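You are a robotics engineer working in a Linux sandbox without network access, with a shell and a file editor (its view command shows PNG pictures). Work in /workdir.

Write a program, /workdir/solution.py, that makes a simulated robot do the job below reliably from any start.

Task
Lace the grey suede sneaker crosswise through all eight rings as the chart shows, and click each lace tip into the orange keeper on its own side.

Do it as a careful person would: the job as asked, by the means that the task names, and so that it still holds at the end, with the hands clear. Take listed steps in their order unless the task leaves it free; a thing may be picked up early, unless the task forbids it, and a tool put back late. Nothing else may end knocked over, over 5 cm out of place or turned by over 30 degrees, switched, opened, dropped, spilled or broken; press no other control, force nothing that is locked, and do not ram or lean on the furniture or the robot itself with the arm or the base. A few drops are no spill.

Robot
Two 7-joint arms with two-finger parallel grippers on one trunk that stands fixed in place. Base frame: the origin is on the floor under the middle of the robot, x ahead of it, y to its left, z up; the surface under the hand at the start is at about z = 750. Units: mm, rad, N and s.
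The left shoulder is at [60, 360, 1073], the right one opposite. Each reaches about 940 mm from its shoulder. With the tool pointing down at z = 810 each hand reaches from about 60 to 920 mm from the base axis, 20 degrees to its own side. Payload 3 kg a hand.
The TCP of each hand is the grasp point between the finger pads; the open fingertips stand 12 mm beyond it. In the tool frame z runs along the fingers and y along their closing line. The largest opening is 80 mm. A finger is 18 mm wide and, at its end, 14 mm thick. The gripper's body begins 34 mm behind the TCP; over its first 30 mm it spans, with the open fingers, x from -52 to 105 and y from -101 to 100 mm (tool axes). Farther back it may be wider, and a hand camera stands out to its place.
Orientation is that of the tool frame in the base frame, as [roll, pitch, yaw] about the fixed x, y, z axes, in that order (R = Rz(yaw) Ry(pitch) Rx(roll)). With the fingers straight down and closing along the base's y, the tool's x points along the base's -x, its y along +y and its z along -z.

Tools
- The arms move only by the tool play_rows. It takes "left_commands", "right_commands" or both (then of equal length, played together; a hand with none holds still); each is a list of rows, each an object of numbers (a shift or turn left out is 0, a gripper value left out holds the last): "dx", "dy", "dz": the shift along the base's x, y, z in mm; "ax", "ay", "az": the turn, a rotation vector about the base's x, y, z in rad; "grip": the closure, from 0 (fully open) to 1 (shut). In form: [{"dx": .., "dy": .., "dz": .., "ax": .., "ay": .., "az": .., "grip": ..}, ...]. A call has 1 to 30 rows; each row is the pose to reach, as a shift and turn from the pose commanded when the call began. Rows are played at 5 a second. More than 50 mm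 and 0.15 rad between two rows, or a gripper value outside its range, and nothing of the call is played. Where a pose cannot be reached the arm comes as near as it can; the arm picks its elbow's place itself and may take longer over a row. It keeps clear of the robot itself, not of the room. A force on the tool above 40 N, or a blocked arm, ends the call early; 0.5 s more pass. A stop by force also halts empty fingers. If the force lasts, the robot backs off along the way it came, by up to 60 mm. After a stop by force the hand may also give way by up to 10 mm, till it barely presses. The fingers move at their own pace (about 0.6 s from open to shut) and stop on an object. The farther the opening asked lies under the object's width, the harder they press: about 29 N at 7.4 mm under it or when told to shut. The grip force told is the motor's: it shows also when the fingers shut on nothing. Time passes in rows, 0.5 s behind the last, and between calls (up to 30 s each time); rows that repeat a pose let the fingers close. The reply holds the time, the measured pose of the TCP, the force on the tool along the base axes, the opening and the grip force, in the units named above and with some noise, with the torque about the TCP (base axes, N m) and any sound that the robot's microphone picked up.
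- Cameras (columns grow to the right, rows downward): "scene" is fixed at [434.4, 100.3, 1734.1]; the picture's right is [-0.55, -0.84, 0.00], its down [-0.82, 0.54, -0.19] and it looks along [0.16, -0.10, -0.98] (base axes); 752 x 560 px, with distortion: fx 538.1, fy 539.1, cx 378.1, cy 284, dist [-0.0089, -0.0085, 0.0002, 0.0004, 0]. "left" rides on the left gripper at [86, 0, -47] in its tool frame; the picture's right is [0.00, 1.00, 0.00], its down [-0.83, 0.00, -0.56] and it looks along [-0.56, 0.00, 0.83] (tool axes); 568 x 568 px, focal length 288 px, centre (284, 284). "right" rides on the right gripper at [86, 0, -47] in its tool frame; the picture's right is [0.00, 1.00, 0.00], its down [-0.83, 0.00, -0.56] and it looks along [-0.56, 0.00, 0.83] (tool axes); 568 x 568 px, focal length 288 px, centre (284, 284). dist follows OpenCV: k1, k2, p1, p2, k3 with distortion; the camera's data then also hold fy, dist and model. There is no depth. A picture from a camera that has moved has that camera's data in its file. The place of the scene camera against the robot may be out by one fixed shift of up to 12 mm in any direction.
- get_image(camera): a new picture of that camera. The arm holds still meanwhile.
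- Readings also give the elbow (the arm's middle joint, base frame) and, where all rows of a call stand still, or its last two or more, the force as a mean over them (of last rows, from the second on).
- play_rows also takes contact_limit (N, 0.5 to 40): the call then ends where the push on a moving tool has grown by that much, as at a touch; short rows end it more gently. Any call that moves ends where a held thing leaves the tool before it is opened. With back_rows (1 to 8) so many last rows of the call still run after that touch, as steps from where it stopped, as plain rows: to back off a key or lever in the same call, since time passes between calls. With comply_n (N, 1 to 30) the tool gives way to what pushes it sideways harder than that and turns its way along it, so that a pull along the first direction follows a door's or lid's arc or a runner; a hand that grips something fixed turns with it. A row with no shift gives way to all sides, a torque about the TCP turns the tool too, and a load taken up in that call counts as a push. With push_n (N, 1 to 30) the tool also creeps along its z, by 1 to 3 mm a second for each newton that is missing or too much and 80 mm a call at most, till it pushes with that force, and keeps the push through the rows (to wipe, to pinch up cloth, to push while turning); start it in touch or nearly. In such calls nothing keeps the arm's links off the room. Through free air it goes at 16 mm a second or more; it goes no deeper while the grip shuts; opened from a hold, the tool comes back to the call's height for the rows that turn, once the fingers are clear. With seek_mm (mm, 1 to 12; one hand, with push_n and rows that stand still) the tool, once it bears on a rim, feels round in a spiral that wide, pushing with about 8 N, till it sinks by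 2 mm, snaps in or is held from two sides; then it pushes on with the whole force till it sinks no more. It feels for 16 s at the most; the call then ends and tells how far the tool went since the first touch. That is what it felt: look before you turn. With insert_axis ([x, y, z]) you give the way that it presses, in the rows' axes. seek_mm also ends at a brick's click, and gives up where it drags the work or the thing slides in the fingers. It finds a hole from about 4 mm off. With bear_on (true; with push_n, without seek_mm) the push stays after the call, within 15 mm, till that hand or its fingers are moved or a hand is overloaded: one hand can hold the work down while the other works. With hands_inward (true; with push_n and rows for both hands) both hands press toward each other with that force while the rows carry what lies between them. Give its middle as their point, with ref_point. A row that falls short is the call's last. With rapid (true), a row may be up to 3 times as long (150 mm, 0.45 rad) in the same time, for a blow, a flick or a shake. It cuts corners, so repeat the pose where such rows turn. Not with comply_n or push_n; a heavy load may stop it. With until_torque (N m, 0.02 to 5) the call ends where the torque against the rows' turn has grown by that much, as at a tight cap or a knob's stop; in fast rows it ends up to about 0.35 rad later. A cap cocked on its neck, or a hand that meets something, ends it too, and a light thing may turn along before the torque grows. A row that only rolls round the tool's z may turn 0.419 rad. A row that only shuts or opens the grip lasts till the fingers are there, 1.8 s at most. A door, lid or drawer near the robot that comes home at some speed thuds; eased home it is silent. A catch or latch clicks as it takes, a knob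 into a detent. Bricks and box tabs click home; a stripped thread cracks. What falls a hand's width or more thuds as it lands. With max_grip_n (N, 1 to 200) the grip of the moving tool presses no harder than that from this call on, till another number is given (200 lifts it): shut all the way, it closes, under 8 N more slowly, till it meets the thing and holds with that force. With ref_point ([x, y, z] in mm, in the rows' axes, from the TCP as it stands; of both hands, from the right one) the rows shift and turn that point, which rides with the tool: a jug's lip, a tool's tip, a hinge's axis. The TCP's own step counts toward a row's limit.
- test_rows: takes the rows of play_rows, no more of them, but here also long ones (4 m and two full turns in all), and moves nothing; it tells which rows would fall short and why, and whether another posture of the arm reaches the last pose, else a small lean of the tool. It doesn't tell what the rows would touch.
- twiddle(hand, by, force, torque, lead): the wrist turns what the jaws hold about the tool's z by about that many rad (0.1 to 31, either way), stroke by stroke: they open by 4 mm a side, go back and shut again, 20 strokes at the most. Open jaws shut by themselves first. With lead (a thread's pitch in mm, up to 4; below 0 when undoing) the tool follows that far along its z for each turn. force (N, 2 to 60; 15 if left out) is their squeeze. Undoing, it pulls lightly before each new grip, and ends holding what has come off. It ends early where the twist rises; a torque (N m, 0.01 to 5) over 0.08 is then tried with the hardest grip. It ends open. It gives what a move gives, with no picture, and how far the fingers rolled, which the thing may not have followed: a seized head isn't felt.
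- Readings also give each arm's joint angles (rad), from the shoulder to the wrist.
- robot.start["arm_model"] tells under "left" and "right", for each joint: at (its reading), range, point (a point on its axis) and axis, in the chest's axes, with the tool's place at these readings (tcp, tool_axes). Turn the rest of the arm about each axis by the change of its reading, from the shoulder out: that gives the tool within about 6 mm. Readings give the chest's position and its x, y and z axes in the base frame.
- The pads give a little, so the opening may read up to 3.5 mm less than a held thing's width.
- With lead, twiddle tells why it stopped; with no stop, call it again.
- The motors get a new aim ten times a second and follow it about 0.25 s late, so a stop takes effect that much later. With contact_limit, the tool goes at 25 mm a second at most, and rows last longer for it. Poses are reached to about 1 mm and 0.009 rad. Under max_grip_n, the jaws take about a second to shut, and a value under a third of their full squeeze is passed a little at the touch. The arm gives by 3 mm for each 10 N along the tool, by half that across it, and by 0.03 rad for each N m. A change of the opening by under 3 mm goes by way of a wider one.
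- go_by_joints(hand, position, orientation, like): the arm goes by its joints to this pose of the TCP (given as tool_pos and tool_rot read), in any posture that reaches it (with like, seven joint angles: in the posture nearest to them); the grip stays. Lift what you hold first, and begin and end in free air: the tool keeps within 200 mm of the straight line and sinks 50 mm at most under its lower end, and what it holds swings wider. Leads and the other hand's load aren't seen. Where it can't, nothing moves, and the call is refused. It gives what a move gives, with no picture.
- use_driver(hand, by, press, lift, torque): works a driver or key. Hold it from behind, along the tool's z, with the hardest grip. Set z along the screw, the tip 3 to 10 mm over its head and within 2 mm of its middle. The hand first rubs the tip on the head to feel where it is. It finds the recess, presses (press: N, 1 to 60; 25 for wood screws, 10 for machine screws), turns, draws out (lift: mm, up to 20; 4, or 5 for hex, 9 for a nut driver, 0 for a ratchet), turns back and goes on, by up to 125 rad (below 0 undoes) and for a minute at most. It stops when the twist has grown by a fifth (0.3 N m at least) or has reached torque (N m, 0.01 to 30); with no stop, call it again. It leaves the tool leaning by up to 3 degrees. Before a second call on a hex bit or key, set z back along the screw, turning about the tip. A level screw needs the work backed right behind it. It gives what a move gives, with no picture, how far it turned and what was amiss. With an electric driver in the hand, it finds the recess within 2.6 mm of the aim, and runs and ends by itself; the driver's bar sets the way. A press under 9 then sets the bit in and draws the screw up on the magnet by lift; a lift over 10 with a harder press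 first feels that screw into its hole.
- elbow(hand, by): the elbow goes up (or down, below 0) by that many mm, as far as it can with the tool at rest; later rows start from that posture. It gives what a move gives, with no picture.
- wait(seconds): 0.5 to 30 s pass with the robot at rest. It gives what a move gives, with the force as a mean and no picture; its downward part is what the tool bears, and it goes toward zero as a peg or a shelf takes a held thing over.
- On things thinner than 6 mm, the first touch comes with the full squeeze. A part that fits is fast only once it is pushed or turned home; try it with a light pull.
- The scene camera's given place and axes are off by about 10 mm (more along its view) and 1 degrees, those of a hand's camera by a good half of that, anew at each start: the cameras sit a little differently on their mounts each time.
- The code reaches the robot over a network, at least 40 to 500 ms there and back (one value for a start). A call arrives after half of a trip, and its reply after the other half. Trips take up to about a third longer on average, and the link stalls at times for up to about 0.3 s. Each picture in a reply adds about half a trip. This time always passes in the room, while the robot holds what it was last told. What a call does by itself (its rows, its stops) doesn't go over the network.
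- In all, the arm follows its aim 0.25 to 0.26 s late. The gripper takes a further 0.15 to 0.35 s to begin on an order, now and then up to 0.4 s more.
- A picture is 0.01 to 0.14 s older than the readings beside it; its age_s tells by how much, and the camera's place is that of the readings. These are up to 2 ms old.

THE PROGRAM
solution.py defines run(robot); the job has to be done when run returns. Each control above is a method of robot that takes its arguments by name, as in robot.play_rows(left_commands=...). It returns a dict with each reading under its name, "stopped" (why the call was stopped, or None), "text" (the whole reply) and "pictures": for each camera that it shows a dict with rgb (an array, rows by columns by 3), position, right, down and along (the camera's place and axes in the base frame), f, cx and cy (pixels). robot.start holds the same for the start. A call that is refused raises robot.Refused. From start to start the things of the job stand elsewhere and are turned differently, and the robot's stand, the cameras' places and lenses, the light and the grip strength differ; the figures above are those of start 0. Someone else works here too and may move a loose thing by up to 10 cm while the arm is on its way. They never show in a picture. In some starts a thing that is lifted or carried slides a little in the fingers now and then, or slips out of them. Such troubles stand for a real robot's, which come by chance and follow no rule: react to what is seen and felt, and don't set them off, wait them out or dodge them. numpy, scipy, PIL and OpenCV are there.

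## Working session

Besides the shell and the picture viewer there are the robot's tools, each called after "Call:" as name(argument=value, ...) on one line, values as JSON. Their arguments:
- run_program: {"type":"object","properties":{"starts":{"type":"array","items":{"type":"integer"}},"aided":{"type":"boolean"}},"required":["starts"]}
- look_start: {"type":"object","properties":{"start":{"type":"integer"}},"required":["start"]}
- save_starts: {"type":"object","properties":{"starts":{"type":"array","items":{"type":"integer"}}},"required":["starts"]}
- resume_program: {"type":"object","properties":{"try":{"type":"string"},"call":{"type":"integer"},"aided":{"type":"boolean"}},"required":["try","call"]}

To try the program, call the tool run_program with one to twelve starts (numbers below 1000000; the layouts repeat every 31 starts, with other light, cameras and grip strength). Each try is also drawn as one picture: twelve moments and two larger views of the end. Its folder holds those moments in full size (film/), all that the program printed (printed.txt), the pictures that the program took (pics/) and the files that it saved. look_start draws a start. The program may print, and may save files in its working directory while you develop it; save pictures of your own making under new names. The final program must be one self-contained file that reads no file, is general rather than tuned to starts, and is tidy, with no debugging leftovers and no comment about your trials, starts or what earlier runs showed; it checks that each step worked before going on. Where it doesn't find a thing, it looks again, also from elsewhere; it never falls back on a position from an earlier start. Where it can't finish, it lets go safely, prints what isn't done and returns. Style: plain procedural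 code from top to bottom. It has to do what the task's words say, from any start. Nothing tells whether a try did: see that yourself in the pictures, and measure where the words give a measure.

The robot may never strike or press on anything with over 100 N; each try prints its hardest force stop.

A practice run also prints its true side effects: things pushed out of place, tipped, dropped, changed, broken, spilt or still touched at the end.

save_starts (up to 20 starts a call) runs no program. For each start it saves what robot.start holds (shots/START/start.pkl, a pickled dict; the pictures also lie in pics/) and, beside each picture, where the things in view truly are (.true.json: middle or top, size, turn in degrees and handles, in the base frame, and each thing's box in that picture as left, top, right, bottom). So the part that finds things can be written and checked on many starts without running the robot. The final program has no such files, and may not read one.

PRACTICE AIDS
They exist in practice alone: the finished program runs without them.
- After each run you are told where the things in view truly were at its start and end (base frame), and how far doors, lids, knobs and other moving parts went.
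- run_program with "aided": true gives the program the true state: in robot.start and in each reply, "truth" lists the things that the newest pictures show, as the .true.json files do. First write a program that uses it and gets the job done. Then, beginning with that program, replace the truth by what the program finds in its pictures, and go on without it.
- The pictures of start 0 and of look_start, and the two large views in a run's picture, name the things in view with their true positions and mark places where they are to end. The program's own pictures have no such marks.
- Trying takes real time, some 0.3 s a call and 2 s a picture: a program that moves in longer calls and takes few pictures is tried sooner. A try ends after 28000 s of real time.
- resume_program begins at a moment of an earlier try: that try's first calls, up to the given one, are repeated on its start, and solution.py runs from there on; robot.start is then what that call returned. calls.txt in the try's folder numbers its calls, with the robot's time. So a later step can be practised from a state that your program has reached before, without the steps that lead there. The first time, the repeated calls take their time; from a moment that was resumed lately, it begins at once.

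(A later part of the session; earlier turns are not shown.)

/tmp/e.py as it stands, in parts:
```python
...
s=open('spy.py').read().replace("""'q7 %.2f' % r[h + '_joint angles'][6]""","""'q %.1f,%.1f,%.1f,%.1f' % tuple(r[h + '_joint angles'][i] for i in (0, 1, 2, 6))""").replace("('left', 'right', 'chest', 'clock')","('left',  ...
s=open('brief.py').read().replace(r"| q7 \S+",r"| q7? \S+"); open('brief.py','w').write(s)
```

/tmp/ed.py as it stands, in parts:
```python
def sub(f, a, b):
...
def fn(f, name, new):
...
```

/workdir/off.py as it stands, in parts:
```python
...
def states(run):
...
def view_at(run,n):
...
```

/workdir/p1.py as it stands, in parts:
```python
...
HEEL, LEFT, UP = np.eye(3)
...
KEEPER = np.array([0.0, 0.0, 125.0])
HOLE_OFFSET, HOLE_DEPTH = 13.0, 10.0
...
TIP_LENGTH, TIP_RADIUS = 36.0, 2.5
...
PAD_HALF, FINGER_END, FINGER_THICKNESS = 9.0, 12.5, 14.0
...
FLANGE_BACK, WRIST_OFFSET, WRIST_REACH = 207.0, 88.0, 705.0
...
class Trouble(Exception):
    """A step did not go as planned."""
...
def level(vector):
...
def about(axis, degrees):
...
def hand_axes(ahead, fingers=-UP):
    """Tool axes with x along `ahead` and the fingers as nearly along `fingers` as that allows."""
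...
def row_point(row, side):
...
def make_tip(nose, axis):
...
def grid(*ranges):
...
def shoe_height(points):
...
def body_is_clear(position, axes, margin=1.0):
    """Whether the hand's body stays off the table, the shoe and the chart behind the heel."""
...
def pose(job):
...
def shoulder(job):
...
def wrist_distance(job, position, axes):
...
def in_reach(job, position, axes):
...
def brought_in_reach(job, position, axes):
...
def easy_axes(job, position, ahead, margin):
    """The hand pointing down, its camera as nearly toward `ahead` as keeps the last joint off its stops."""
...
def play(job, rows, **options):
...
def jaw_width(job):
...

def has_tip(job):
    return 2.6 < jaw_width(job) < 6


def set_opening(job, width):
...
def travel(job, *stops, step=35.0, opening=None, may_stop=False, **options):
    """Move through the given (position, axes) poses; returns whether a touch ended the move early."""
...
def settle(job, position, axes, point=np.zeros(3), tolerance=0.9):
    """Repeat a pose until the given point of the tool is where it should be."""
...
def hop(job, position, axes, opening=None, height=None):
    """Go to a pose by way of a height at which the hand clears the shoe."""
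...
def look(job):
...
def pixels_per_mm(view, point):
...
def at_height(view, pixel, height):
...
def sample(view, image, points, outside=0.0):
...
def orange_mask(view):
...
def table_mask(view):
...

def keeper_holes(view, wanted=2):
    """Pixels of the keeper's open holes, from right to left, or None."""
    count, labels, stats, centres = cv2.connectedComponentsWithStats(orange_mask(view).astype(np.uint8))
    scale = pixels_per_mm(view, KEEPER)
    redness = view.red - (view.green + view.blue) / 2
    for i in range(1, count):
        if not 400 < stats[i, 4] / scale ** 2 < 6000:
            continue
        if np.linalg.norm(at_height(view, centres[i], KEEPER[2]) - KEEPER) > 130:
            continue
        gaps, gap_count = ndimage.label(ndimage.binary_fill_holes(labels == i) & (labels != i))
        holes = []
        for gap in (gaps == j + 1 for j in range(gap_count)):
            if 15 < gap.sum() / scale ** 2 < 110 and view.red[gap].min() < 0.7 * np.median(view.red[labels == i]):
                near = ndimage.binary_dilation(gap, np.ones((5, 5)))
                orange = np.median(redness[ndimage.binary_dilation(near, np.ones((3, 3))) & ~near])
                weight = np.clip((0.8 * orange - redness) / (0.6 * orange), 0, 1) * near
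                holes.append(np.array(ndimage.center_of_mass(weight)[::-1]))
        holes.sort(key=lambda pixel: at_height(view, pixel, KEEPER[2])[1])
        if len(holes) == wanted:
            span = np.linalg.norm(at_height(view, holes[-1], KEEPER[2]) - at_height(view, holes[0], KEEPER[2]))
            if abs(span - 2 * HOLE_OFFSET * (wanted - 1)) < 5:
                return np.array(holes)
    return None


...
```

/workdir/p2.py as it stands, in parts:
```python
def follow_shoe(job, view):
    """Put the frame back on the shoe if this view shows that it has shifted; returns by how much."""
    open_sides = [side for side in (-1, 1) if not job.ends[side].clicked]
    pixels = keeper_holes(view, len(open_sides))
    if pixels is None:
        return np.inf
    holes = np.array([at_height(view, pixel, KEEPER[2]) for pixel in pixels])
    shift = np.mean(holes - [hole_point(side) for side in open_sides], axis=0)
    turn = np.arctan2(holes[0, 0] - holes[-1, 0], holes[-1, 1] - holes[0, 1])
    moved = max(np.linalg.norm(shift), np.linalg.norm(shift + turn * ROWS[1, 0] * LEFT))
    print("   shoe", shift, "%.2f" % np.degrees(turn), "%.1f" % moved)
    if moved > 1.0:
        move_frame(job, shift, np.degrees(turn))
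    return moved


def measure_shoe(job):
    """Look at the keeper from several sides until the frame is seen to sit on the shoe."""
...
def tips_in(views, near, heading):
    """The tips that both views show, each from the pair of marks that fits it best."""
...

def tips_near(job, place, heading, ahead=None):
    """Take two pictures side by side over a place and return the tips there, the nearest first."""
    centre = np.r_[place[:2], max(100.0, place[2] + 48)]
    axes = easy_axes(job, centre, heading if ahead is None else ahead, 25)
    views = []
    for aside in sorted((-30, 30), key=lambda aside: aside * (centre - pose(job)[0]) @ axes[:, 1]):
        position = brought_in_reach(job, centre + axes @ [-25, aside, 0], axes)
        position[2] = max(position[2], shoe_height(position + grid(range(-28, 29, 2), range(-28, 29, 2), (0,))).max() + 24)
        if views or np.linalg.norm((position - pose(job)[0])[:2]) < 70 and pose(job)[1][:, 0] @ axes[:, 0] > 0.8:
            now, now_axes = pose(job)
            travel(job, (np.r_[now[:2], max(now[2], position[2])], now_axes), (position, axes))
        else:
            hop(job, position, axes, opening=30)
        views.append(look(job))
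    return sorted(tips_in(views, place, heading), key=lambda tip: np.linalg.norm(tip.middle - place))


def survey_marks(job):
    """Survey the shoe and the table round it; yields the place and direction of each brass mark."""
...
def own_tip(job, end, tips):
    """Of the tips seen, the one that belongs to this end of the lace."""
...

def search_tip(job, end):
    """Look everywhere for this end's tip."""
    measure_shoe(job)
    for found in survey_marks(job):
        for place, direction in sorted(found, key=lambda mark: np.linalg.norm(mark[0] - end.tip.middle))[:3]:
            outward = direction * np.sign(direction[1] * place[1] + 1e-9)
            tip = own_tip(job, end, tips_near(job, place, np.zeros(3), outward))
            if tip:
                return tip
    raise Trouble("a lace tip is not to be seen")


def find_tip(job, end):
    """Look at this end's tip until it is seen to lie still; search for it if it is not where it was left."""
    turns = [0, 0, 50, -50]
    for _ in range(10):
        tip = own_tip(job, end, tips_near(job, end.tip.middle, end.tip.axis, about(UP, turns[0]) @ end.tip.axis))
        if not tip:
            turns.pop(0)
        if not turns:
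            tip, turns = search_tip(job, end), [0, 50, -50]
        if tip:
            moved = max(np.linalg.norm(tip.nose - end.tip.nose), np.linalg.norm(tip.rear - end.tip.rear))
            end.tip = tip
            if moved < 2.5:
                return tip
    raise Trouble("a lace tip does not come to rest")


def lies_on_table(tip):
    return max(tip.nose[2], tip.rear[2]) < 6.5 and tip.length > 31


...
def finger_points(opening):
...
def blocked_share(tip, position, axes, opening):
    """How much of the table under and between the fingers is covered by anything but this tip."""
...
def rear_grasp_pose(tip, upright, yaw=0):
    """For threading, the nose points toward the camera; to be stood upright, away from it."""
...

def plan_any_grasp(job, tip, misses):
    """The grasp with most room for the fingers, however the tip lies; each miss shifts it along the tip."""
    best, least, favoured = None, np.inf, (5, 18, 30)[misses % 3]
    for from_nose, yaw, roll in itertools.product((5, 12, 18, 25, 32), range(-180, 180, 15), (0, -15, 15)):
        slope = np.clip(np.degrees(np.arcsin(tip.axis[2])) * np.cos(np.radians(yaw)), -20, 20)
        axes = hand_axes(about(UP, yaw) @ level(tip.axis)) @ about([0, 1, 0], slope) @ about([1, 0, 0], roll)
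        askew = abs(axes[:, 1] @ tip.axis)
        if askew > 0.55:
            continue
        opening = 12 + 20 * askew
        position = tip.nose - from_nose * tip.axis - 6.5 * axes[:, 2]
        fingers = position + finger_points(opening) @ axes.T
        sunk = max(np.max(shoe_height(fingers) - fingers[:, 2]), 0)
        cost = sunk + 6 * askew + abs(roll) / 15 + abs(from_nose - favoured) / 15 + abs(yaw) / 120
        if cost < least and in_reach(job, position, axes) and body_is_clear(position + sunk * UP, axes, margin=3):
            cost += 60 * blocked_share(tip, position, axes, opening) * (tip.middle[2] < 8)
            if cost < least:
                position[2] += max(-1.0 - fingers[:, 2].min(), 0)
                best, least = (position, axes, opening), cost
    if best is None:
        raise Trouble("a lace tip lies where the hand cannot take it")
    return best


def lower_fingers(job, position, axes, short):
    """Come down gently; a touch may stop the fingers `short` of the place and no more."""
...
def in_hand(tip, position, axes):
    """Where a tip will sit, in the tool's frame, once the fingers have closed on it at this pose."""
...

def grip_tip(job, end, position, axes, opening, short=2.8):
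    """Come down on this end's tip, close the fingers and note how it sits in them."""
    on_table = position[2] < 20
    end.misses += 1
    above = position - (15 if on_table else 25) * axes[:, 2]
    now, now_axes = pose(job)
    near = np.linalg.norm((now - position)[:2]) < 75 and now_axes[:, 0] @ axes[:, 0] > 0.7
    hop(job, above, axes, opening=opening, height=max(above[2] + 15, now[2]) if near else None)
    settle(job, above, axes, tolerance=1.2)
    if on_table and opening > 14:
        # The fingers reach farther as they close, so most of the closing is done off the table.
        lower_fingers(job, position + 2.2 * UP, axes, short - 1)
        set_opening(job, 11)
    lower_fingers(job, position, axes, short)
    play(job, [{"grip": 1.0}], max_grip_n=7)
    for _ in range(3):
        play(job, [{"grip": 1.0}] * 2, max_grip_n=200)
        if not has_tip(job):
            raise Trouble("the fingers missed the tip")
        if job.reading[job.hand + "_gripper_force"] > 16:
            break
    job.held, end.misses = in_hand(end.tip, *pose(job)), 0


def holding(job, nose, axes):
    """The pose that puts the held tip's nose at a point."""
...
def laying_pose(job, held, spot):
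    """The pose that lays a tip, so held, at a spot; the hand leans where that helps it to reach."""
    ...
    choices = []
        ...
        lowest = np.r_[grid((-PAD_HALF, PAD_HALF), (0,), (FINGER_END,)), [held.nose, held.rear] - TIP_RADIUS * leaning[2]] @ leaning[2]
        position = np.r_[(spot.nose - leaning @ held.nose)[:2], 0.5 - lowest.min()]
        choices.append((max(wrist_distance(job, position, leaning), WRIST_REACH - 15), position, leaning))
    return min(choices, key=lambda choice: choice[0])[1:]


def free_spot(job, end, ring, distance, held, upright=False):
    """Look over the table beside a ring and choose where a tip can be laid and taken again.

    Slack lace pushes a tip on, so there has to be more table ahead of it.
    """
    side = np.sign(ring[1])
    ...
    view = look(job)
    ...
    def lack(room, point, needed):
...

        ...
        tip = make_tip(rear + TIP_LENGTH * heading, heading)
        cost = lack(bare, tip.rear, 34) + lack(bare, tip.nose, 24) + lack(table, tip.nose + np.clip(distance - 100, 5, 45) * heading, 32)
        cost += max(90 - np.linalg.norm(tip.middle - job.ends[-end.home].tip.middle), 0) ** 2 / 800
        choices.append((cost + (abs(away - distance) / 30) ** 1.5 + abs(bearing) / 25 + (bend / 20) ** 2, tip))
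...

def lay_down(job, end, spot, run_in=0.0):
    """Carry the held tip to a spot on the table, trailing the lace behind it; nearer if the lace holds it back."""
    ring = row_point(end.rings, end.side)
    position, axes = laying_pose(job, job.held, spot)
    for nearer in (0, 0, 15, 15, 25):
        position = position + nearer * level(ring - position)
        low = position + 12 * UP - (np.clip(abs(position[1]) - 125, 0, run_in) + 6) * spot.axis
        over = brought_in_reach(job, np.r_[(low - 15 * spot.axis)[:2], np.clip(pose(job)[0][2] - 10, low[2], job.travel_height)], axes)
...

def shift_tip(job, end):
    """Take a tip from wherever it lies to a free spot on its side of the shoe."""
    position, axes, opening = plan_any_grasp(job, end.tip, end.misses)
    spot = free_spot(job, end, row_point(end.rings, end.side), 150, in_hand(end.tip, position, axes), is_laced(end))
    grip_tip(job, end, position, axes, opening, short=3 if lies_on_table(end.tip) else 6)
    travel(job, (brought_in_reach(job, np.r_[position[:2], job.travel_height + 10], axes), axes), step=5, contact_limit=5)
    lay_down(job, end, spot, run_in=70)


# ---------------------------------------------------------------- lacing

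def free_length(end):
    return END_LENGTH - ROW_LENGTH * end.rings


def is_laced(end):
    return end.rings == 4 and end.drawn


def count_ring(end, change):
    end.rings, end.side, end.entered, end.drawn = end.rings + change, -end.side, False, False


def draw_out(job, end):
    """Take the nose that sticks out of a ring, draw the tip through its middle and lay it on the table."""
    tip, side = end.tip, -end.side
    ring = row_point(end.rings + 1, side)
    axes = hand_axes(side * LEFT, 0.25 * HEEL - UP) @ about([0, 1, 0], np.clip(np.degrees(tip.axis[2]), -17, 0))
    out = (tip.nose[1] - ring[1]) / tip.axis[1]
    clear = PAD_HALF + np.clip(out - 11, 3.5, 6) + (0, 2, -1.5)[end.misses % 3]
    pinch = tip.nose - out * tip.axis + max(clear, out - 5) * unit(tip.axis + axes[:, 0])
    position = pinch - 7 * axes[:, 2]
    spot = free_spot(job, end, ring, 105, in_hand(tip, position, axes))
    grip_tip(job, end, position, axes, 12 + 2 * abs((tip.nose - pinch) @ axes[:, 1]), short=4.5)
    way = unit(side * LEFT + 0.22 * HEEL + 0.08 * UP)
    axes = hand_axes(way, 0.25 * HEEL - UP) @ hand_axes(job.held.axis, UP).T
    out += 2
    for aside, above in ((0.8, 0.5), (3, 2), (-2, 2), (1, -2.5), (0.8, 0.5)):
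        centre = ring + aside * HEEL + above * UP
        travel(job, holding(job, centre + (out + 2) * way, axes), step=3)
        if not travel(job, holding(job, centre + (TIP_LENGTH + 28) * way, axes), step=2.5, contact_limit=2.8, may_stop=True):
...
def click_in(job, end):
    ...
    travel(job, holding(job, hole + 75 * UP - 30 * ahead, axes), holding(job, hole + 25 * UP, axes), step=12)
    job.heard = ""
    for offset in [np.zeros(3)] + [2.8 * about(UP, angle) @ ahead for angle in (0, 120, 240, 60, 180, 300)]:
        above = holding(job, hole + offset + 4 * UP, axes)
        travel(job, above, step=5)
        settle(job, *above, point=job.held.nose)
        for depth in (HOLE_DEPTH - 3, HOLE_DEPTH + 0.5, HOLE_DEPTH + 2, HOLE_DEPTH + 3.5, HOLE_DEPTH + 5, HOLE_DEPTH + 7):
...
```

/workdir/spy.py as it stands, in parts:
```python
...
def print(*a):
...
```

View /tmp/m.png

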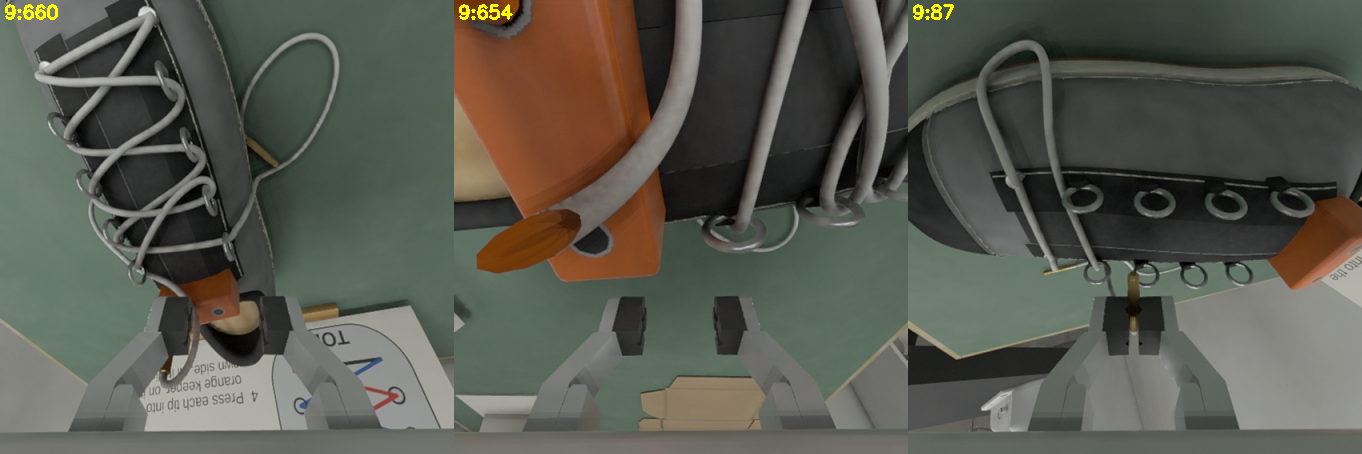

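```bash
cd /workdir && cat off.py | head -50; cat /tmp/ed.py; cat > /tmp/r.py <<'E'
import sys; sys.path.insert(0,'/workdir')
from off import *
for r in ('022_start25','022_start7','022_start12','022_start0'):
    st=states('runs/'+r); s=st[30]
    job=SimpleNamespace(hand=s['hand'],shoulder=np.array(s['shoulder']),origin=np.array(s['origin']),axes=np.array(s['axes']))
    print(r,job.hand,shoulder(job).round())
    for lean in (0,20,35,45):
        row=[]
        for u in (-300,-250,-200,-150,-100,-50,0):
            best=0
            for v in range(60,420,5):
                p=np.array([u,v,12.]); ax=hand_axes(level(p-shoulder(job)))@about([0,1,0],lean)
                if wrist_distance(job,p,ax)<WRIST_REACH: best=v
            row.append(best)
        print('  lean',lean,row, (ax[:,2]@level(p-shoulder(job))).round(2))
E
python3 /tmp/r.py
```

```text
"""offline helpers: load the program and the pictures of a run"""
import json,glob,ast,sys,cv2,numpy as np
exec(open('/workdir/p1.py').read()+open('/workdir/p2.py').read())
np.set_printoptions(precision=1,suppress=True,linewidth=200)
def states(run):
    return {int(l.split(' ',1)[0]):ast.literal_eval(l.split(' ',1)[1].replace('np.True_','True').replace('np.False_','False')) for l in open(f'{run}/states.txt')}
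def job_at(run,n):
    st=states(run); st=st[max(k for k in st if k<=n)]
    tp=lambda t: None if t is None else make_tip(np.array(t[0]),np.array(t[1]))
    job=SimpleNamespace(hand=st['hand'],held=tp(st['held']),travel_height=165.,**{k:np.array(st[k]) for k in('shoulder','origin','axes','mount')})
    job.ends={s:SimpleNamespace(**{k:(tp(v) if k=='tip' else v) for k,v in e.items()}) for s,e in st['ends'].items()}
    return job
def pic_file(run,n):
    ns=[int(l.split()[0]) for l in open(f'{run}/log.txt') if ' PIC ' in l[:10]]
    fs=sorted(f for f in glob.glob(f'{run}/pics/*.png') if not f.split('/')[-1].startswith('000'))
    return fs[ns.index(n)]
def view_at(run,n):
    job=job_at(run,n-1); f=pic_file(run,n); p=json.load(open(f[:-3]+'json')); p['rgb']=cv2.imread(f)[:,:,::-1]
    v=remounted(as_view(job,p),job.mount); v.rgb=p['rgb']; return v
def sub(f, a, b):
    s=open(f).read(); assert s.count(a)==1, (f, s.count(a), a[:60]); open(f,'w').write(s.replace(a,b))
def fn(f, name, new):
    import re
    s=open(f).read(); m=re.search(r'^def %s\(.*?(?=^\n\n(?:def |# ---|[A-Z_]+ =)|\Z)'%name, s, re.S|re.M); assert m, name
    open(f,'w').write(s[:m.start()]+(new.strip('\n')+'\n' if new else '')+s[m.end()+(0 if new else 2):])
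022_start25 right [-156. -637.  323.]
  lean 0 [135, 140, 145, 145, 145, 140, 130] 0.0
  lean 20 [190, 200, 205, 205, 200, 195, 190] 0.34
  lean 35 [220, 225, 230, 230, 230, 225, 215] 0.57
  lean 45 [225, 230, 235, 235, 235, 230, 225] 0.71
022_start7 right [-386. -481.  323.]
  lean 0 [295, 290, 280, 265, 250, 225, 200] 0.0
  lean 20 [355, 350, 340, 325, 310, 290, 265] 0.34
  lean 35 [380, 375, 365, 355, 340, 320, 295] 0.57
  lean 45 [390, 380, 375, 360, 345, 325, 305] 0.71
022_start12 left [-728. -320.  324.]
  lean 0 [335, 300, 260, 210, 150, 75, 0] 0.0
  lean 20 [405, 370, 335, 290, 240, 180, 105] 0.34
  lean 35 [415, 405, 370, 325, 280, 220, 155] 0.57
  lean 45 [415, 410, 375, 335, 290, 235, 165] 0.71
022_start0 left [-656. -336.  323.]
  lean 0 [360, 335, 300, 260, 215, 160, 95] 0.0
  lean 20 [415, 400, 370, 335, 295, 250, 190] 0.34
  lean 35 [415, 415, 400, 370, 330, 285, 230] 0.57
  lean 45 [415, 415, 410, 375, 340, 295, 240] 0.71
```

```bash
cd /workdir && python3 brief.py 022_start7 623 700 | grep -E "shoe" | head -20; python3 mp.py 4 0.65 - 022:7:627 022:7:629 022:7:631 022:7:642 022:7:644 022:7:646 022:7:650 022:7:654
```

```text
633 shoe [0.5 0.3 0.] 0.00 0.6 
656 shoe [2.6 4.7 0.] 0.00 5.4 
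660 shoe [2.7 4.9 0.] 0.00 5.6 
675 shoe [-0.2 -0.2 0.] 0.00 0.2 
686 shoe [-0.1 -0.2 0.] 0.00 0.2 
```

View /tmp/m.png

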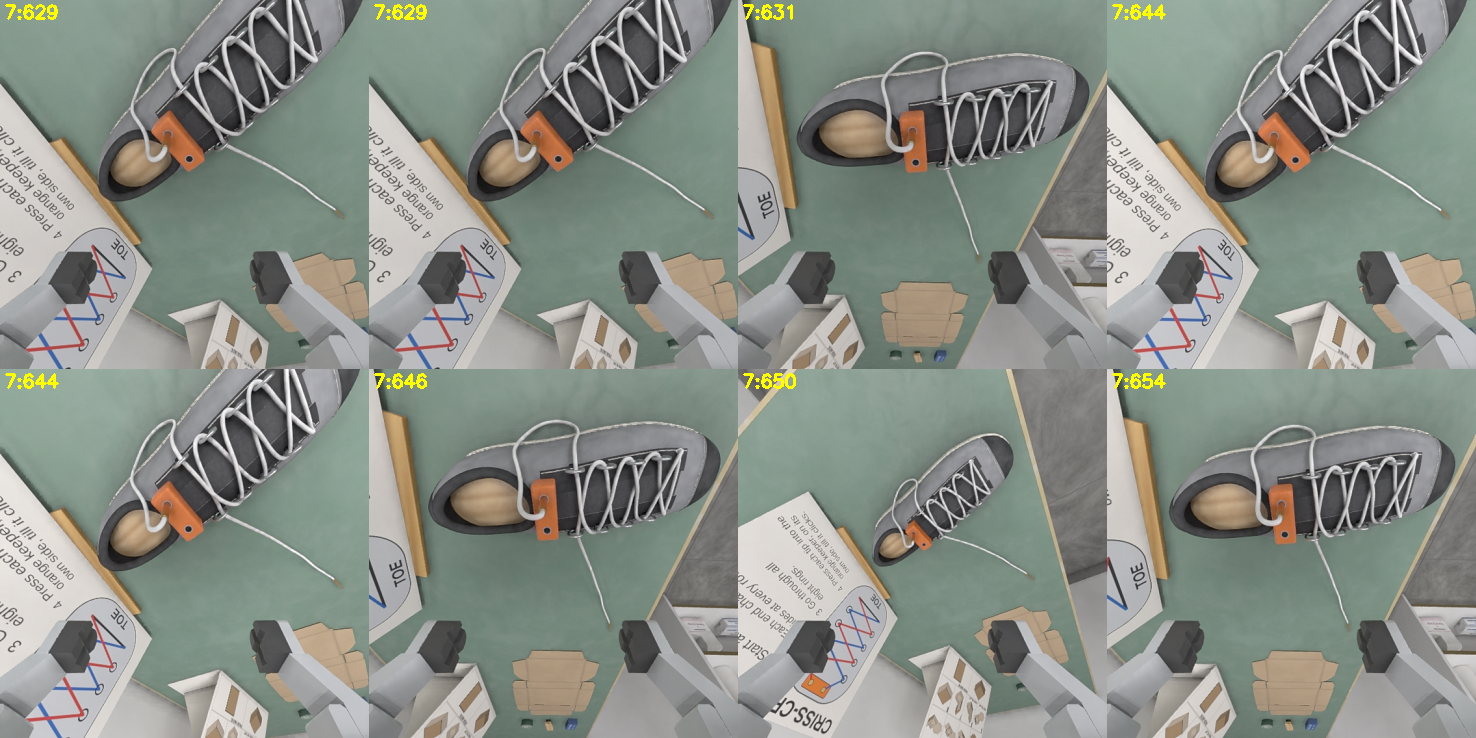

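```bash
cd /workdir && cat > /tmp/o.py <<'E'
import sys; sys.path.insert(0,'/workdir')
from off import *
for run in sys.argv[1:]:
    run='runs/'+run; st=states(run)
    for l in open(run+'/log.txt'):
        if ' PIC ' in l[:10] and ('survey_shoe' in l or 'measure_shoe' in l) and 'find_shoe' not in l:
            n=int(l.split()[0]); s=st[max(k for k in st if k<n)]
            if sum(e['clicked'] for e in s['ends'].values())!=1: continue
            view=view_at(run,n); out=[]
            count, labels, stats, centres = cv2.connectedComponentsWithStats(orange_mask(view).astype(np.uint8)); scale=pixels_per_mm(view,KEEPER)
            for i in range(1,count):
                if not 100<stats[i,4]/scale**2<6000 or np.linalg.norm(at_height(view, centres[i], KEEPER[2]) - KEEPER) > 130: continue
                gaps,gc=ndimage.label(ndimage.binary_fill_holes(labels == i) & (labels != i)); med=np.median(view.red[labels==i])
                for j in range(gc):
                    g=gaps==j+1
                    if g.sum()/scale**2>10:
                        p=at_height(view,np.array(ndimage.center_of_mass(g)[::-1]),125)
                        out.append('(%.0f,%.0f) C%.0f a%.0f d%.0f'%(p[0],p[1],stats[i,4]/scale**2,g.sum()/scale**2,(view.red[g]<0.45*med).sum()/scale**2))
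            print(run[5:],n,out)
E
python3 /tmp/o.py 022_start{7,9,12,3} 020_start{0,17}
```

```text
022_start7 629 ['(-1,-14) C923 a15 d0', '(0,13) C923 a35 d18']
022_start7 631 ['(-0,-14) C782 a15 d0', '(0,13) C782 a33 d18']
022_start7 633 ['(-1,-13) C980 a14 d0', '(1,13) C980 a38 d19']
022_start7 644 ['(-1,-13) C923 a16 d0', '(0,14) C923 a35 d18']
022_start7 646 ['(-0,-14) C782 a15 d0', '(0,13) C782 a34 d18']
022_start7 648 ['(-1,-13) C978 a16 d0', '(0,13) C978 a38 d17']
022_start7 652 ['(1,-9) C888 a16 d0', '(2,18) C888 a34 d17']
022_start7 654 ['(2,-10) C759 a15 d0', '(2,18) C759 a33 d16']
022_start7 656 ['(1,-8) C956 a13 d0', '(3,18) C956 a37 d17']
022_start7 660 ['(2,-9) C894 a15 d0', '(3,18) C894 a34 d17']
022_start7 662 ['(-0,-15) C785 a16 d0', '(-0,13) C785 a34 d18']
022_start7 673 ['(-1,-14) C928 a16 d0', '(0,13) C928 a35 d19']
022_start7 675 ['(-0,-15) C781 a15 d0', '(-0,13) C781 a33 d18']
022_start7 686 ['(-1,-14) C932 a14 d0', '(-0,13) C932 a36 d18']
022_start7 697 ['(-1,-14) C919 a16 d0', '(-0,13) C919 a35 d18']
022_start7 699 ['(-1,-15) C786 a17 d0', '(-0,13) C786 a35 d18']
022_start7 701 ['(-1,-13) C980 a17 d0', '(-0,13) C980 a38 d18']
022_start7 705 ['(1,-9) C898 a14 d0', '(2,18) C898 a34 d16']
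022_start7 707 ['(-1,-15) C791 a15 d0', '(-0,13) C791 a34 d18']
022_start7 709 ['(-1,-13) C978 a14 d0', '(0,13) C978 a38 d19']
022_start9 607 []
022_start9 609 []
022_start9 611 ['(2,-14) C747 a22 d0', '(0,13) C747 a42 d20']
022_start9 613 []
022_start9 634 ['(-1,-13) C556 a11 d0', '(0,13) C346 a34 d14']
022_start9 636 ['(-1,-14) C641 a13 d0']
022_start9 638 ['(0,13) C430 a39 d15', '(-2,-13) C446 a10 d0']
022_start9 666 ['(-0,-13) C502 a10 d0', '(1,14) C400 a33 d12']
022_start9 674 ['(-1,-13) C494 a11 d0', '(-0,13) C412 a34 d13']
022_start9 682 ['(-2,-13) C487 a11 d0', '(-0,13) C420 a34 d13']
022_start12 620 ['(0,13) C762 a47 d21']
022_start3 610 ['(0,13) C807 a44 d17']
020_start0 543 ['(0,13) C728 a42 d24']
020_start17 594 ['(-0,13) C806 a41 d22']
```

```bash
cd /workdir && grep -c go_by_joints runs/022_*/calls.txt; grep -h "unwind" runs/022_*/log.txt | cut -c1-140 | head; cp p1.py old/p1_022.py; cp p2.py old/p2_022.py; cp p3.py old/p3_022.py
cat > /tmp/e.py <<'E'
exec(open('/tmp/ed.py').read())
# --- one open hole
fn('p1.py','keeper_holes','''
def keeper_holes(view):
    """Pixels of the keeper's two holes, from right to left, or None."""
    count, labels, stats, centres = cv2.connectedComponentsWithStats(orange_mask(view).astype(np.uint8))
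    scale = pixels_per_mm(view, KEEPER)
    redness = view.red - (view.green + view.blue) / 2
    for i in range(1, count):
        if not 400 < stats[i, 4] / scale ** 2 < 6000:
            continue
        if np.linalg.norm(at_height(view, centres[i], KEEPER[2]) - KEEPER) > 130:
            continue
        gaps, gap_count = ndimage.label(ndimage.binary_fill_holes(labels == i) & (labels != i))
        holes = []
        for gap in (gaps == j + 1 for j in range(gap_count)):
            if 15 < gap.sum() / scale ** 2 < 110 and view.red[gap].min() < 0.7 * np.median(view.red[labels == i]):
                near = ndimage.binary_dilation(gap, np.ones((5, 5)))
                orange = np.median(redness[ndimage.binary_dilation(near, np.ones((3, 3))) & ~near])
                weight = np.clip((0.8 * orange - redness) / (0.6 * orange), 0, 1) * near
                holes.append(np.array(ndimage.center_of_mass(weight)[::-1]))
        holes.sort(key=lambda pixel: at_height(view, pixel, KEEPER[2])[1])
        if len(holes) == 2:
            span = np.linalg.norm(at_height(view, holes[1], KEEPER[2]) - at_height(view, holes[0], KEEPER[2]))
            if abs(span - 2 * HOLE_OFFSET) < 5:
                return np.array(holes)
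    return None


def last_hole(view):
    """Pixel of the one hole still open, or None: a dark dot with orange most of the way round, as lace may cross it."""
    orange, scale = orange_mask(view), pixels_per_mm(view, KEEPER)
    if not orange.any():
        return None
    dark = np.maximum(view.red, view.green) < 0.45 * np.median(view.red[orange])
    _, _, stats, centres = cv2.connectedComponentsWithStats(dark.astype(np.uint8))
    circle = np.array([5.5 * about(UP, angle) @ HEEL for angle in range(0, 360, 15)])
    for i in np.flatnonzero((stats[:, 4] > 8 * scale ** 2) & (stats[:, 4] < 40 * scale ** 2)):
        place = at_height(view, centres[i], KEEPER[2])
        if np.linalg.norm(place - KEEPER) < 130 and sample(view, orange, place + circle).mean() > 0.6:
            return centres[i:i + 1]
    return None
''')
sub('p2.py','pixels = keeper_holes(view, len(open_sides))','pixels = keeper_holes(view) if len(open_sides) == 2 else last_hole(view)')
E
python3 /tmp/e.py; cat > /tmp/o2.py <<'E'
import sys; sys.path.insert(0,'/workdir')
from off import *
for run in sys.argv[1:]:
    run='runs/'+run; st=states(run); out=[]
    for l in open(run+'/log.txt'):
        if ' PIC ' in l[:10] and ('survey_shoe' in l or 'measure_shoe' in l) and 'find_shoe' not in l:
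            n=int(l.split()[0]); s=st[max(k for k in st if k<n)]
            if sum(e['clicked'] for e in s['ends'].values())!=1: continue
            view=view_at(run,n); p=last_hole(view)
            out.append(f"{n}:"+('-' if p is None else '%.1f,%.1f'%tuple(at_height(view,p[0],125)[:2])))
    print(run[5:],' '.join(out))
E
python3 /tmp/o2.py 022_start{7,9,12,3} 020_start{0,17}; grep -A1 "survey_shoe<click" runs/022_start{12,3}/log.txt runs/020_start{0,17}/log.txt | grep "shoe \[" | cut -c1-80
```

```text
runs/022_start0/calls.txt:0
runs/022_start12/calls.txt:0
runs/022_start25/calls.txt:0
runs/022_start3/calls.txt:0
runs/022_start7/calls.txt:4
runs/022_start9/calls.txt:0
99 t170 unwind_shoulder p [-68.2   6.2 291.1] az -67 F [-0.5  0.3 -0.3] w 8.1 g 0.1 q 2.5,-0.3,-2.0,-0.7  
100 t173 unwind_shoulder p [-59.8   0.8 338.5] az -124 F [-0.4  0.7 -0.1] w 8.1 g 0.1 q 2.5,-0.2,-2.1,0.1  
101 t177 unwind_shoulder p [-60.    1.2 338.2] az -124 F [-0.  -0.3 -0.1] w 8.1 g 0.1 q 0.4,0.1,-0.1,0.0  
227 t398 unwind_shoulder p [-54.7   6.8 288.1] az -62 F [-0.3 -0.8  0.2] w 8.0 g 0.1 q 2.5,-0.3,-2.0,-0.8  
228 t401 unwind_shoulder p [-60.1   0.2 340.6] az -124 F [0.8 0.8 0.4] w 8.0 g 0.1 q 2.4,-0.2,-2.1,0.1  
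229 t405 unwind_shoulder p [-60.    0.  340.6] az -124 F [0.5 0.5 0.3] w 8.0 g 0.1 q 0.5,0.1,-0.2,-0.0  
312 t574 unwind_shoulder p [-74.6   5.7 291.4] az -66 F [-0.1 -0.3  0.8] w 9.2 g 0.1 q 2.5,-0.3,-2.1,-0.7  
313 t576 unwind_shoulder p [-60.8   0.2 339.8] az -124 F [-0.4 -0.   0.1] w 9.2 g 0.0 q 2.4,-0.2,-2.1,0.1  
314 t580 unwind_shoulder p [-60.5  -0.  339.6] az -124 F [ 0.2  0.1 -0.3] w 9.2 g 0.0 q 0.4,0.1,-0.1,0.0  
475 t883 unwind_shoulder p [-61.8   7.  290.3] az -66 F [-0.5 -0.   0.1] w 8.1 g 0.1 q 2.5,-0.3,-2.1,-0.7  
022_start7 629:0.2,13.1 631:0.4,13.2 633:0.5,13.3 644:0.4,13.5 646:0.5,13.0 648:0.4,13.2 652:2.5,17.7 654:2.3,17.6 656:2.6,17.8 660:2.6,17.8 662:-0.0,12.7 673:0.0,13.0 675:-0.1,12.8 686:-0.2,12.8 697:-0.1,12.9 699:-0.2,12.9 701:0.0,12.7 705:2.5,17.7 707:-0.2,12.6 709:0.2,12.8
022_start9 607:0.4,13.2 609:0.3,13.1 611:0.3,13.0 613:0.4,13.1 634:0.2,12.8 636:0.4,13.0 638:0.3,12.9 666:1.3,13.5 674:-0.1,13.1 682:-0.1,13.3
022_start12 620:0.1,12.7
022_start3 610:0.0,12.9
020_start0 543:-0.1,12.9
020_start17 594:-0.1,13.0
runs/022_start12/log.txt-   shoe [2.9 0.4 0. ] 0.39 2.9
runs/022_start12/log.txt-   shoe [ 0.1 -0.4  0. ] 0.00 0.4
runs/022_start3/log.txt-   shoe [4.2 0.1 0. ] 1.24 4.7
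runs/022_start3/log.txt-   shoe [ 0.1 -0.   0. ] 0.00 0.1
runs/020_start0/log.txt-   shoe [3.6 0.3 0. ] 0.51 3.7
runs/020_start0/log.txt-   shoe [-0.1 -0.2  0. ] 0.00 0.2
runs/020_start17/log.txt-   shoe [-0. -0.  0.] 0.04 0.1
runs/020_start17/log.txt-   shoe [-0.1 -0.1  0. ] 0.00 0.1
```

```bash
cd /workdir && cat > /tmp/e.py <<'E'
exec(open('/tmp/ed.py').read())
fn('p2.py','tips_near','''
def hovering(job, position):
    """The position, raised as far as the half-open hand needs to pass over the shoe and a tip standing in the keeper."""
    height = shoe_height(position + grid(range(-28, 29, 2), range(-28, 29, 2), (0,))).max() + 24
    if any(end.clicked for end in job.ends.values()):
        height = max(height, np.interp(np.linalg.norm(position[:2]), (60, 70, 125, 135), (180, 128, 128, 0)))
    return np.r_[position[:2], max(position[2], height)]


def tips_near(job, place, heading, ahead):
    """Take two pictures side by side over a place and return the tips there."""
    centre = np.r_[place[:2], max(100.0, place[2] + 48)]
    axes = easy_axes(job, centre, ahead, 25)
    views = []
    if jaw_width(job) > 35:
        set_opening(job, 30)
    for aside in sorted((-30, 30), key=lambda aside: aside * (centre - pose(job)[0]) @ axes[:, 1]):
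        position = hovering(job, brought_in_reach(job, centre + axes @ [-25, aside, 0], axes))
        now, now_axes = pose(job)
        if views or np.linalg.norm((position - now)[:2]) < 70 and now_axes[:, 0] @ axes[:, 0] > 0.8:
            height = max(min(now[2], hovering(job, now * [1, 1, 0])[2]), position[2])
            travel(job, (np.r_[now[:2], max(now[2], height)], now_axes), (np.r_[position[:2], height], axes), (position, axes))
        else:
            hop(job, position, axes, opening=30)
        views.append(look(job))
    return tips_in(views, place, heading)
''')
fn('p2.py','search_tip','''
def search_tip(job, end):
    """Look everywhere for this end's tip; None if it is hidden."""
    measure_shoe(job)
    for found in survey_marks(job):
        for place, direction in sorted(found, key=lambda mark: np.linalg.norm(mark[0] - end.tip.middle))[:3]:
            outward = direction * np.sign(direction[1] * place[1] + 1e-9)
            tip = own_tip(job, end, tips_near(job, place, np.zeros(3), outward))
            if tip:
                return tip
    return None
''')
fn('p2.py','find_tip','''
def find_tip(job, end):
    """Look at this end's tip until it is seen to lie still; search if it is not where it was left. None if it stays unseen."""
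    turns, searched = [0, 0, 50, -50], False
    for _ in range(12):
        tip = own_tip(job, end, tips_near(job, end.tip.middle, end.tip.axis, about(UP, turns[0]) @ end.tip.axis))
        if not tip:
            turns.pop(0)
        if not turns:
            tip = None if searched else search_tip(job, end)
            if not tip:
                return None
            turns, searched = [0, 50, -50], True
        if tip:
            moved = max(np.linalg.norm(tip.nose - end.tip.nose), np.linalg.norm(tip.rear - end.tip.rear))
            end.tip = tip
            if moved < 2.5:
                return tip
    return None
''')
fn('p2.py','plan_any_grasp','''
def plan_any_grasp(job, tip, misses):
    """The grasp with most room for the fingers, however the tip lies, or None; misses shift it along the tip."""
    best, least, favoured = None, np.inf, (5, 18, 30)[misses // 2 % 3]
    leans = (0, 18, 35) if tip.middle[2] < 8 else (0,)
    for lean, from_nose, yaw, roll in itertools.product(leans, (1, 5, 12, 18, 25, 32), range(-180, 180, 15), (0, -15, 15)):
        slope = np.clip(np.degrees(np.arcsin(tip.axis[2])) * np.cos(np.radians(yaw)), -20, 20)
        axes = hand_axes(about(UP, yaw) @ level(tip.axis)) @ about([0, 1, 0], slope + lean) @ about([1, 0, 0], roll)
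        askew = abs(axes[:, 1] @ tip.axis)
        if askew > 0.55 or lean and not 12 <= from_nose <= 25 + 7 * (abs(yaw) < 90):
            continue
        opening = 12 + 20 * askew
        position = tip.nose - from_nose * tip.axis - 6.5 * axes[:, 2]
        fingers = position + finger_points(opening) @ axes.T
        sunk = max(np.max(shoe_height(fingers) - fingers[:, 2]), 0)
        cost = sunk + 6 * askew + abs(roll) / 15 + abs(from_nose - favoured) / 15 + abs(yaw) / 120
        if cost < least and in_reach(job, position, axes) and body_is_clear(position + sunk * UP, axes, margin=3):
            cost += 60 * blocked_share(tip, position, axes, opening) * (tip.middle[2] < 8)
            if cost < least:
                position[2] += max(-1.0 - fingers[:, 2].min(), 0)
                best, least = (position, axes, opening), cost
    return best
''')
fn('p2.py','grip_tip','''
def pinch(job, end, position, axes, opening, short=2.8):
    """Come down on this end's tip or lace and close the fingers firmly on it."""
    on_table = position[2] < 20
    end.misses += 1
    above = position - (15 if on_table else 25) * axes[:, 2]
    now, now_axes = pose(job)
    near = np.linalg.norm((now - position)[:2]) < 75 and now_axes[:, 0] @ axes[:, 0] > 0.7
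    hop(job, above, axes, opening=opening, height=max(above[2] + 15, now[2]) if near else None)
    settle(job, above, axes, tolerance=1.2)
    if on_table and opening > 14:
        # The fingers reach farther as they close, so most of the closing is done off the table.
        lower_fingers(job, position + 2.2 * UP, axes, short - 1)
        set_opening(job, 11)
    lower_fingers(job, position, axes, short)
    play(job, [{"grip": 1.0}], max_grip_n=7)
    for force in (200, 25, 200, 25):
        play(job, [{"grip": 1.0}] * 2, max_grip_n=force)
        if not is_holding(job):
            raise Trouble("the fingers closed on nothing")
        if job.reading[job.hand + "_gripper_force"] > 16:
            break
    end.misses = 0


def grip_tip(job, end, position, axes, opening, short=2.8):
    pinch(job, end, position, axes, opening, short)
    job.held = in_hand(end.tip, *pose(job))
''')
for f in ('p1.py','p2.py','p3.py'):
    s=open(f).read().replace('has_tip(','is_holding('); open(f,'w').write(s)
sub('p2.py','''position = np.r_[(spot.nose - leaning @ held.nose)[:2], 0.5 - lowest.min()]
        choices.append((max(wrist_distance(job, position, leaning), WRIST_REACH - 15), position, leaning))''',
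'''position = np.r_[(spot.nose - leaning @ held.nose)[:2], 1.2 - lowest.min()]
        cost = max(wrist_distance(job, position, leaning), WRIST_REACH - 15) + 10 * max(abs(leaning[2] @ held.axis), 0.25)
        choices.append((cost, position, leaning))''')
sub('p2.py','''    Slack lace pushes a tip on, so there has to be more table ahead of it.
''','''    Slack lace pushes a tip on, so there has to be more table and more reach ahead of it.
''')
sub('p2.py','''        cost = lack(bare, tip.rear, 34) + lack(bare, tip.nose, 24) + lack(table, tip.nose + np.clip(distance - 100, 5, 45) * heading, 32)
''','''        pushed_on = make_tip(tip.nose + np.clip(distance - 100, 10, 45) * heading, heading)
        cost = lack(bare, tip.rear, 34) + lack(bare, tip.nose, 24) + lack(table, pushed_on.nose, 32)
        cost += max(wrist_distance(job, *rear_grasp_pose(pushed_on, upright)) - WRIST_REACH + 5, 0) / 6
''')
sub('p2.py','''    position, axes = laying_pose(job, job.held, spot)
    for nearer''','''    position, axes = laying_pose(job, job.held, spot)
    if job.held.axis[0] < 0:
        run_in = 0.0  # the camera is on the shoe's side of the fingers
    for nearer''')
fn('p2.py','shift_tip','''
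def shift_tip(job, end):
    """Take a tip from wherever it lies to a free spot on its side of the shoe; returns whether there was a way to take it."""
    grasp = plan_any_grasp(job, end.tip, end.misses)
    if grasp is None:
        return False
    position, axes, opening = grasp
    spot = free_spot(job, end, row_point(end.rings, end.side), 150, in_hand(end.tip, position, axes), is_laced(end))
    grip_tip(job, end, position, axes, opening, short=3 if lies_on_table(end.tip) else 6)
    travel(job, (brought_in_reach(job, np.r_[position[:2], job.travel_height + 10], axes), axes), step=5, contact_limit=5)
    lay_down(job, end, spot, run_in=70)
    return True


def lace_on_table(job, side):
    """Map one side of the table at 1 mm: its points, where it is bare, and the numbered pieces of lace that lie on it."""
    place = np.array([-80.0, side * 160, 235.0])
    axes = easy_axes(job, place, side * LEFT, 45)
    points = grid(range(-380, 141), side * np.arange(361), (2,)).reshape(-1, 361, 3)
    bare = np.zeros(points.shape[:2], bool)
    for shift in ([0, 0, 0], [-45, 40, 0], [-45, -40, 0]):
        hop(job, brought_in_reach(job, place, axes) + axes @ shift, axes, opening=80)
        view = look(job)
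        bare |= sample(view, table_mask(view), points) > 0.5
    wide = ndimage.binary_dilation(ndimage.distance_transform_edt(~bare) > 8, iterations=14)
    pieces, _ = ndimage.label(ndimage.binary_dilation(~bare & ~wide, iterations=3))
    return points, bare, pieces


def plan_lace_pinch(job, end, side):
    """A grasp on this end's lace where it lies clear on the table, as far along toward its tip as may be; or None."""
    points, bare, pieces = lace_on_table(job, side)
    from_ring, from_tip, from_other = (np.linalg.norm(points - point, axis=2) for point in (
        row_point(end.rings, end.side), end.tip.rear, job.ends[-end.home].tip.middle))
    merit = from_ring - 0.5 * from_tip - 300 * np.isin(pieces, pieces[from_other < 20]) + np.minimum(from_other, 80)
    window = grid(range(-26, 27), side * np.arange(-26, 27), (0,)).reshape(53, 53, 3)
    choices = []
    for angle in range(0, 180, 10):
        heading = about(UP, angle) @ HEEL
        along, across = abs(window @ heading), abs(window @ np.cross(UP, heading))
        strip, beside = (along < 10) & (across < 1), (along < 12) & (across > 5) & (across < 23)
        covered, free = (cv2.filter2D(mask.astype(np.float32), -1, part / part.sum()) for mask, part in ((~bare, strip), (bare, beside)))
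        choices += [(merit[i, j], points[i, j], heading) for i, j in np.argwhere((covered > 0.9) & (free > 0.98))[::3]]
    passed_over = []
    for _, point, heading in sorted(choices, key=lambda choice: -choice[0]):
        if any(np.linalg.norm(point - other) < 40 for other in passed_over):
            continue
        for axes in (hand_axes(way * heading) for way in sorted((1, -1), key=lambda way: -way * side * heading[1])):
            position = np.r_[point[:2], FINGER_END - 1]
            if in_reach(job, position, axes) and body_is_clear(position, axes, margin=6):
                if len(passed_over) == end.misses // 2 % 3:
                    return position, axes, 18
                passed_over.append(point)
                break
    return None


def haul_lace(job, end):
    """Lift this end's lace by its loop and trail its tip onto the open table; returns whether there was a loop to take."""
    grasp = plan_lace_pinch(job, end, end.side) or plan_lace_pinch(job, end, -end.side)
    if grasp is None:
        return False
    pinch(job, end, *grasp)
    position, axes, _ = grasp
    ring = row_point(end.rings, end.side)
    end.entered, end.drawn = False, end.rings == 0
    end.tip = make_tip(np.array([-130.0, end.side * 180, TIP_RADIUS]), end.side * LEFT - HEEL)
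    top = brought_in_reach(job, np.array([-80.0, end.side * 120, 440]), axes)
    travel(job, (brought_in_reach(job, np.r_[position[:2], 140.0], axes), axes), (top, axes), step=5, contact_limit=3.2, may_stop=True)
    if not is_holding(job):
        raise Trouble("the lace slipped out of the fingers")
    slack = np.linalg.norm(pose(job)[0] - ring) - 20
    outward = level(end.tip.middle - ring) * min(160, slack)
    outward[2] = np.sqrt(max(slack ** 2 - outward @ outward, 0))
    stops = [(brought_in_reach(job, place, axes), axes) for place in (ring + outward, np.array([-50.0, end.side * 130, 30]))]
    while not body_is_clear(*stops[1], margin=12):
        stops[1][0][2] += 10
    travel(job, *stops, step=6, contact_limit=4, may_stop=True)
    set_opening(job, 20)
    return True
''')
# click: the first approach is guarded
sub('p2.py','''    job.heard = ""
    for offset in [np.zeros(3)]''','''    job.heard = ""
    if travel(job, holding(job, hole + 4 * UP, axes), step=4, contact_limit=9, may_stop=True) and not job.heard:
        travel(job, holding(job, hole + 40 * UP, axes), step=4)
        raise Trouble("the tip meets the keeper too early")
    for offset in [np.zeros(3)]''')
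E
python3 /tmp/e.py; sed -n '/^def click_in/,/^def stands_in/p' p2.py
```

```text
def click_in(job, end):
    """Stand the held tip upright and press it into the hole on its side until it clicks."""
    hole, axes = hole_point(end.home), keeper_axes(job, end.home)
    ahead = level(axes[:, 2])
    downward = hand_axes(ahead)
    travel(job, (brought_in_reach(job, np.array([-45, end.home * 120, 250.0]), downward), downward), step=20)
    survey_shoe(job, np.array([-20, 0, 235.0]) - 50 * downward[:, 0] + 15 * end.home * LEFT, downward)
    travel(job, holding(job, hole + 75 * UP - 30 * ahead, axes), holding(job, hole + 25 * UP, axes), step=12)
    job.heard = ""
    if travel(job, holding(job, hole + 4 * UP, axes), step=4, contact_limit=9, may_stop=True) and not job.heard:
        travel(job, holding(job, hole + 40 * UP, axes), step=4)
        raise Trouble("the tip meets the keeper too early")
    for offset in [np.zeros(3)] + [2.8 * about(UP, angle) @ ahead for angle in (0, 120, 240, 60, 180, 300)]:
        above = holding(job, hole + offset + 4 * UP, axes)
        travel(job, above, step=5)
        settle(job, *above, point=job.held.nose)
        for depth in (HOLE_DEPTH - 3, HOLE_DEPTH + 0.5, HOLE_DEPTH + 2, HOLE_DEPTH + 3.5, HOLE_DEPTH + 5, HOLE_DEPTH + 7):
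            touched = travel(job, holding(job, hole + offset - depth * UP, axes), step=1.2, contact_limit=9, may_stop=True)
            end.clicked = bool(re.search("snap|click", job.heard))
            if end.clicked or touched and depth < HOLE_DEPTH:
                break
        if end.clicked:
            job.heard, job.travel_height = "", TRAVEL_HEIGHT + 65
            release(job, end, 11)
            position, axes = pose(job)
            back = position - 45 * axes[:, 2]
            return travel(job, (back, axes), (back - 30 * ahead + 100 * UP, axes), step=8)
    position, axes = pose(job)
    travel(job, (position + 25 * UP, axes), step=4)
    raise Trouble("the tip does not click into the keeper")


def stands_in_keeper(view, side):
```

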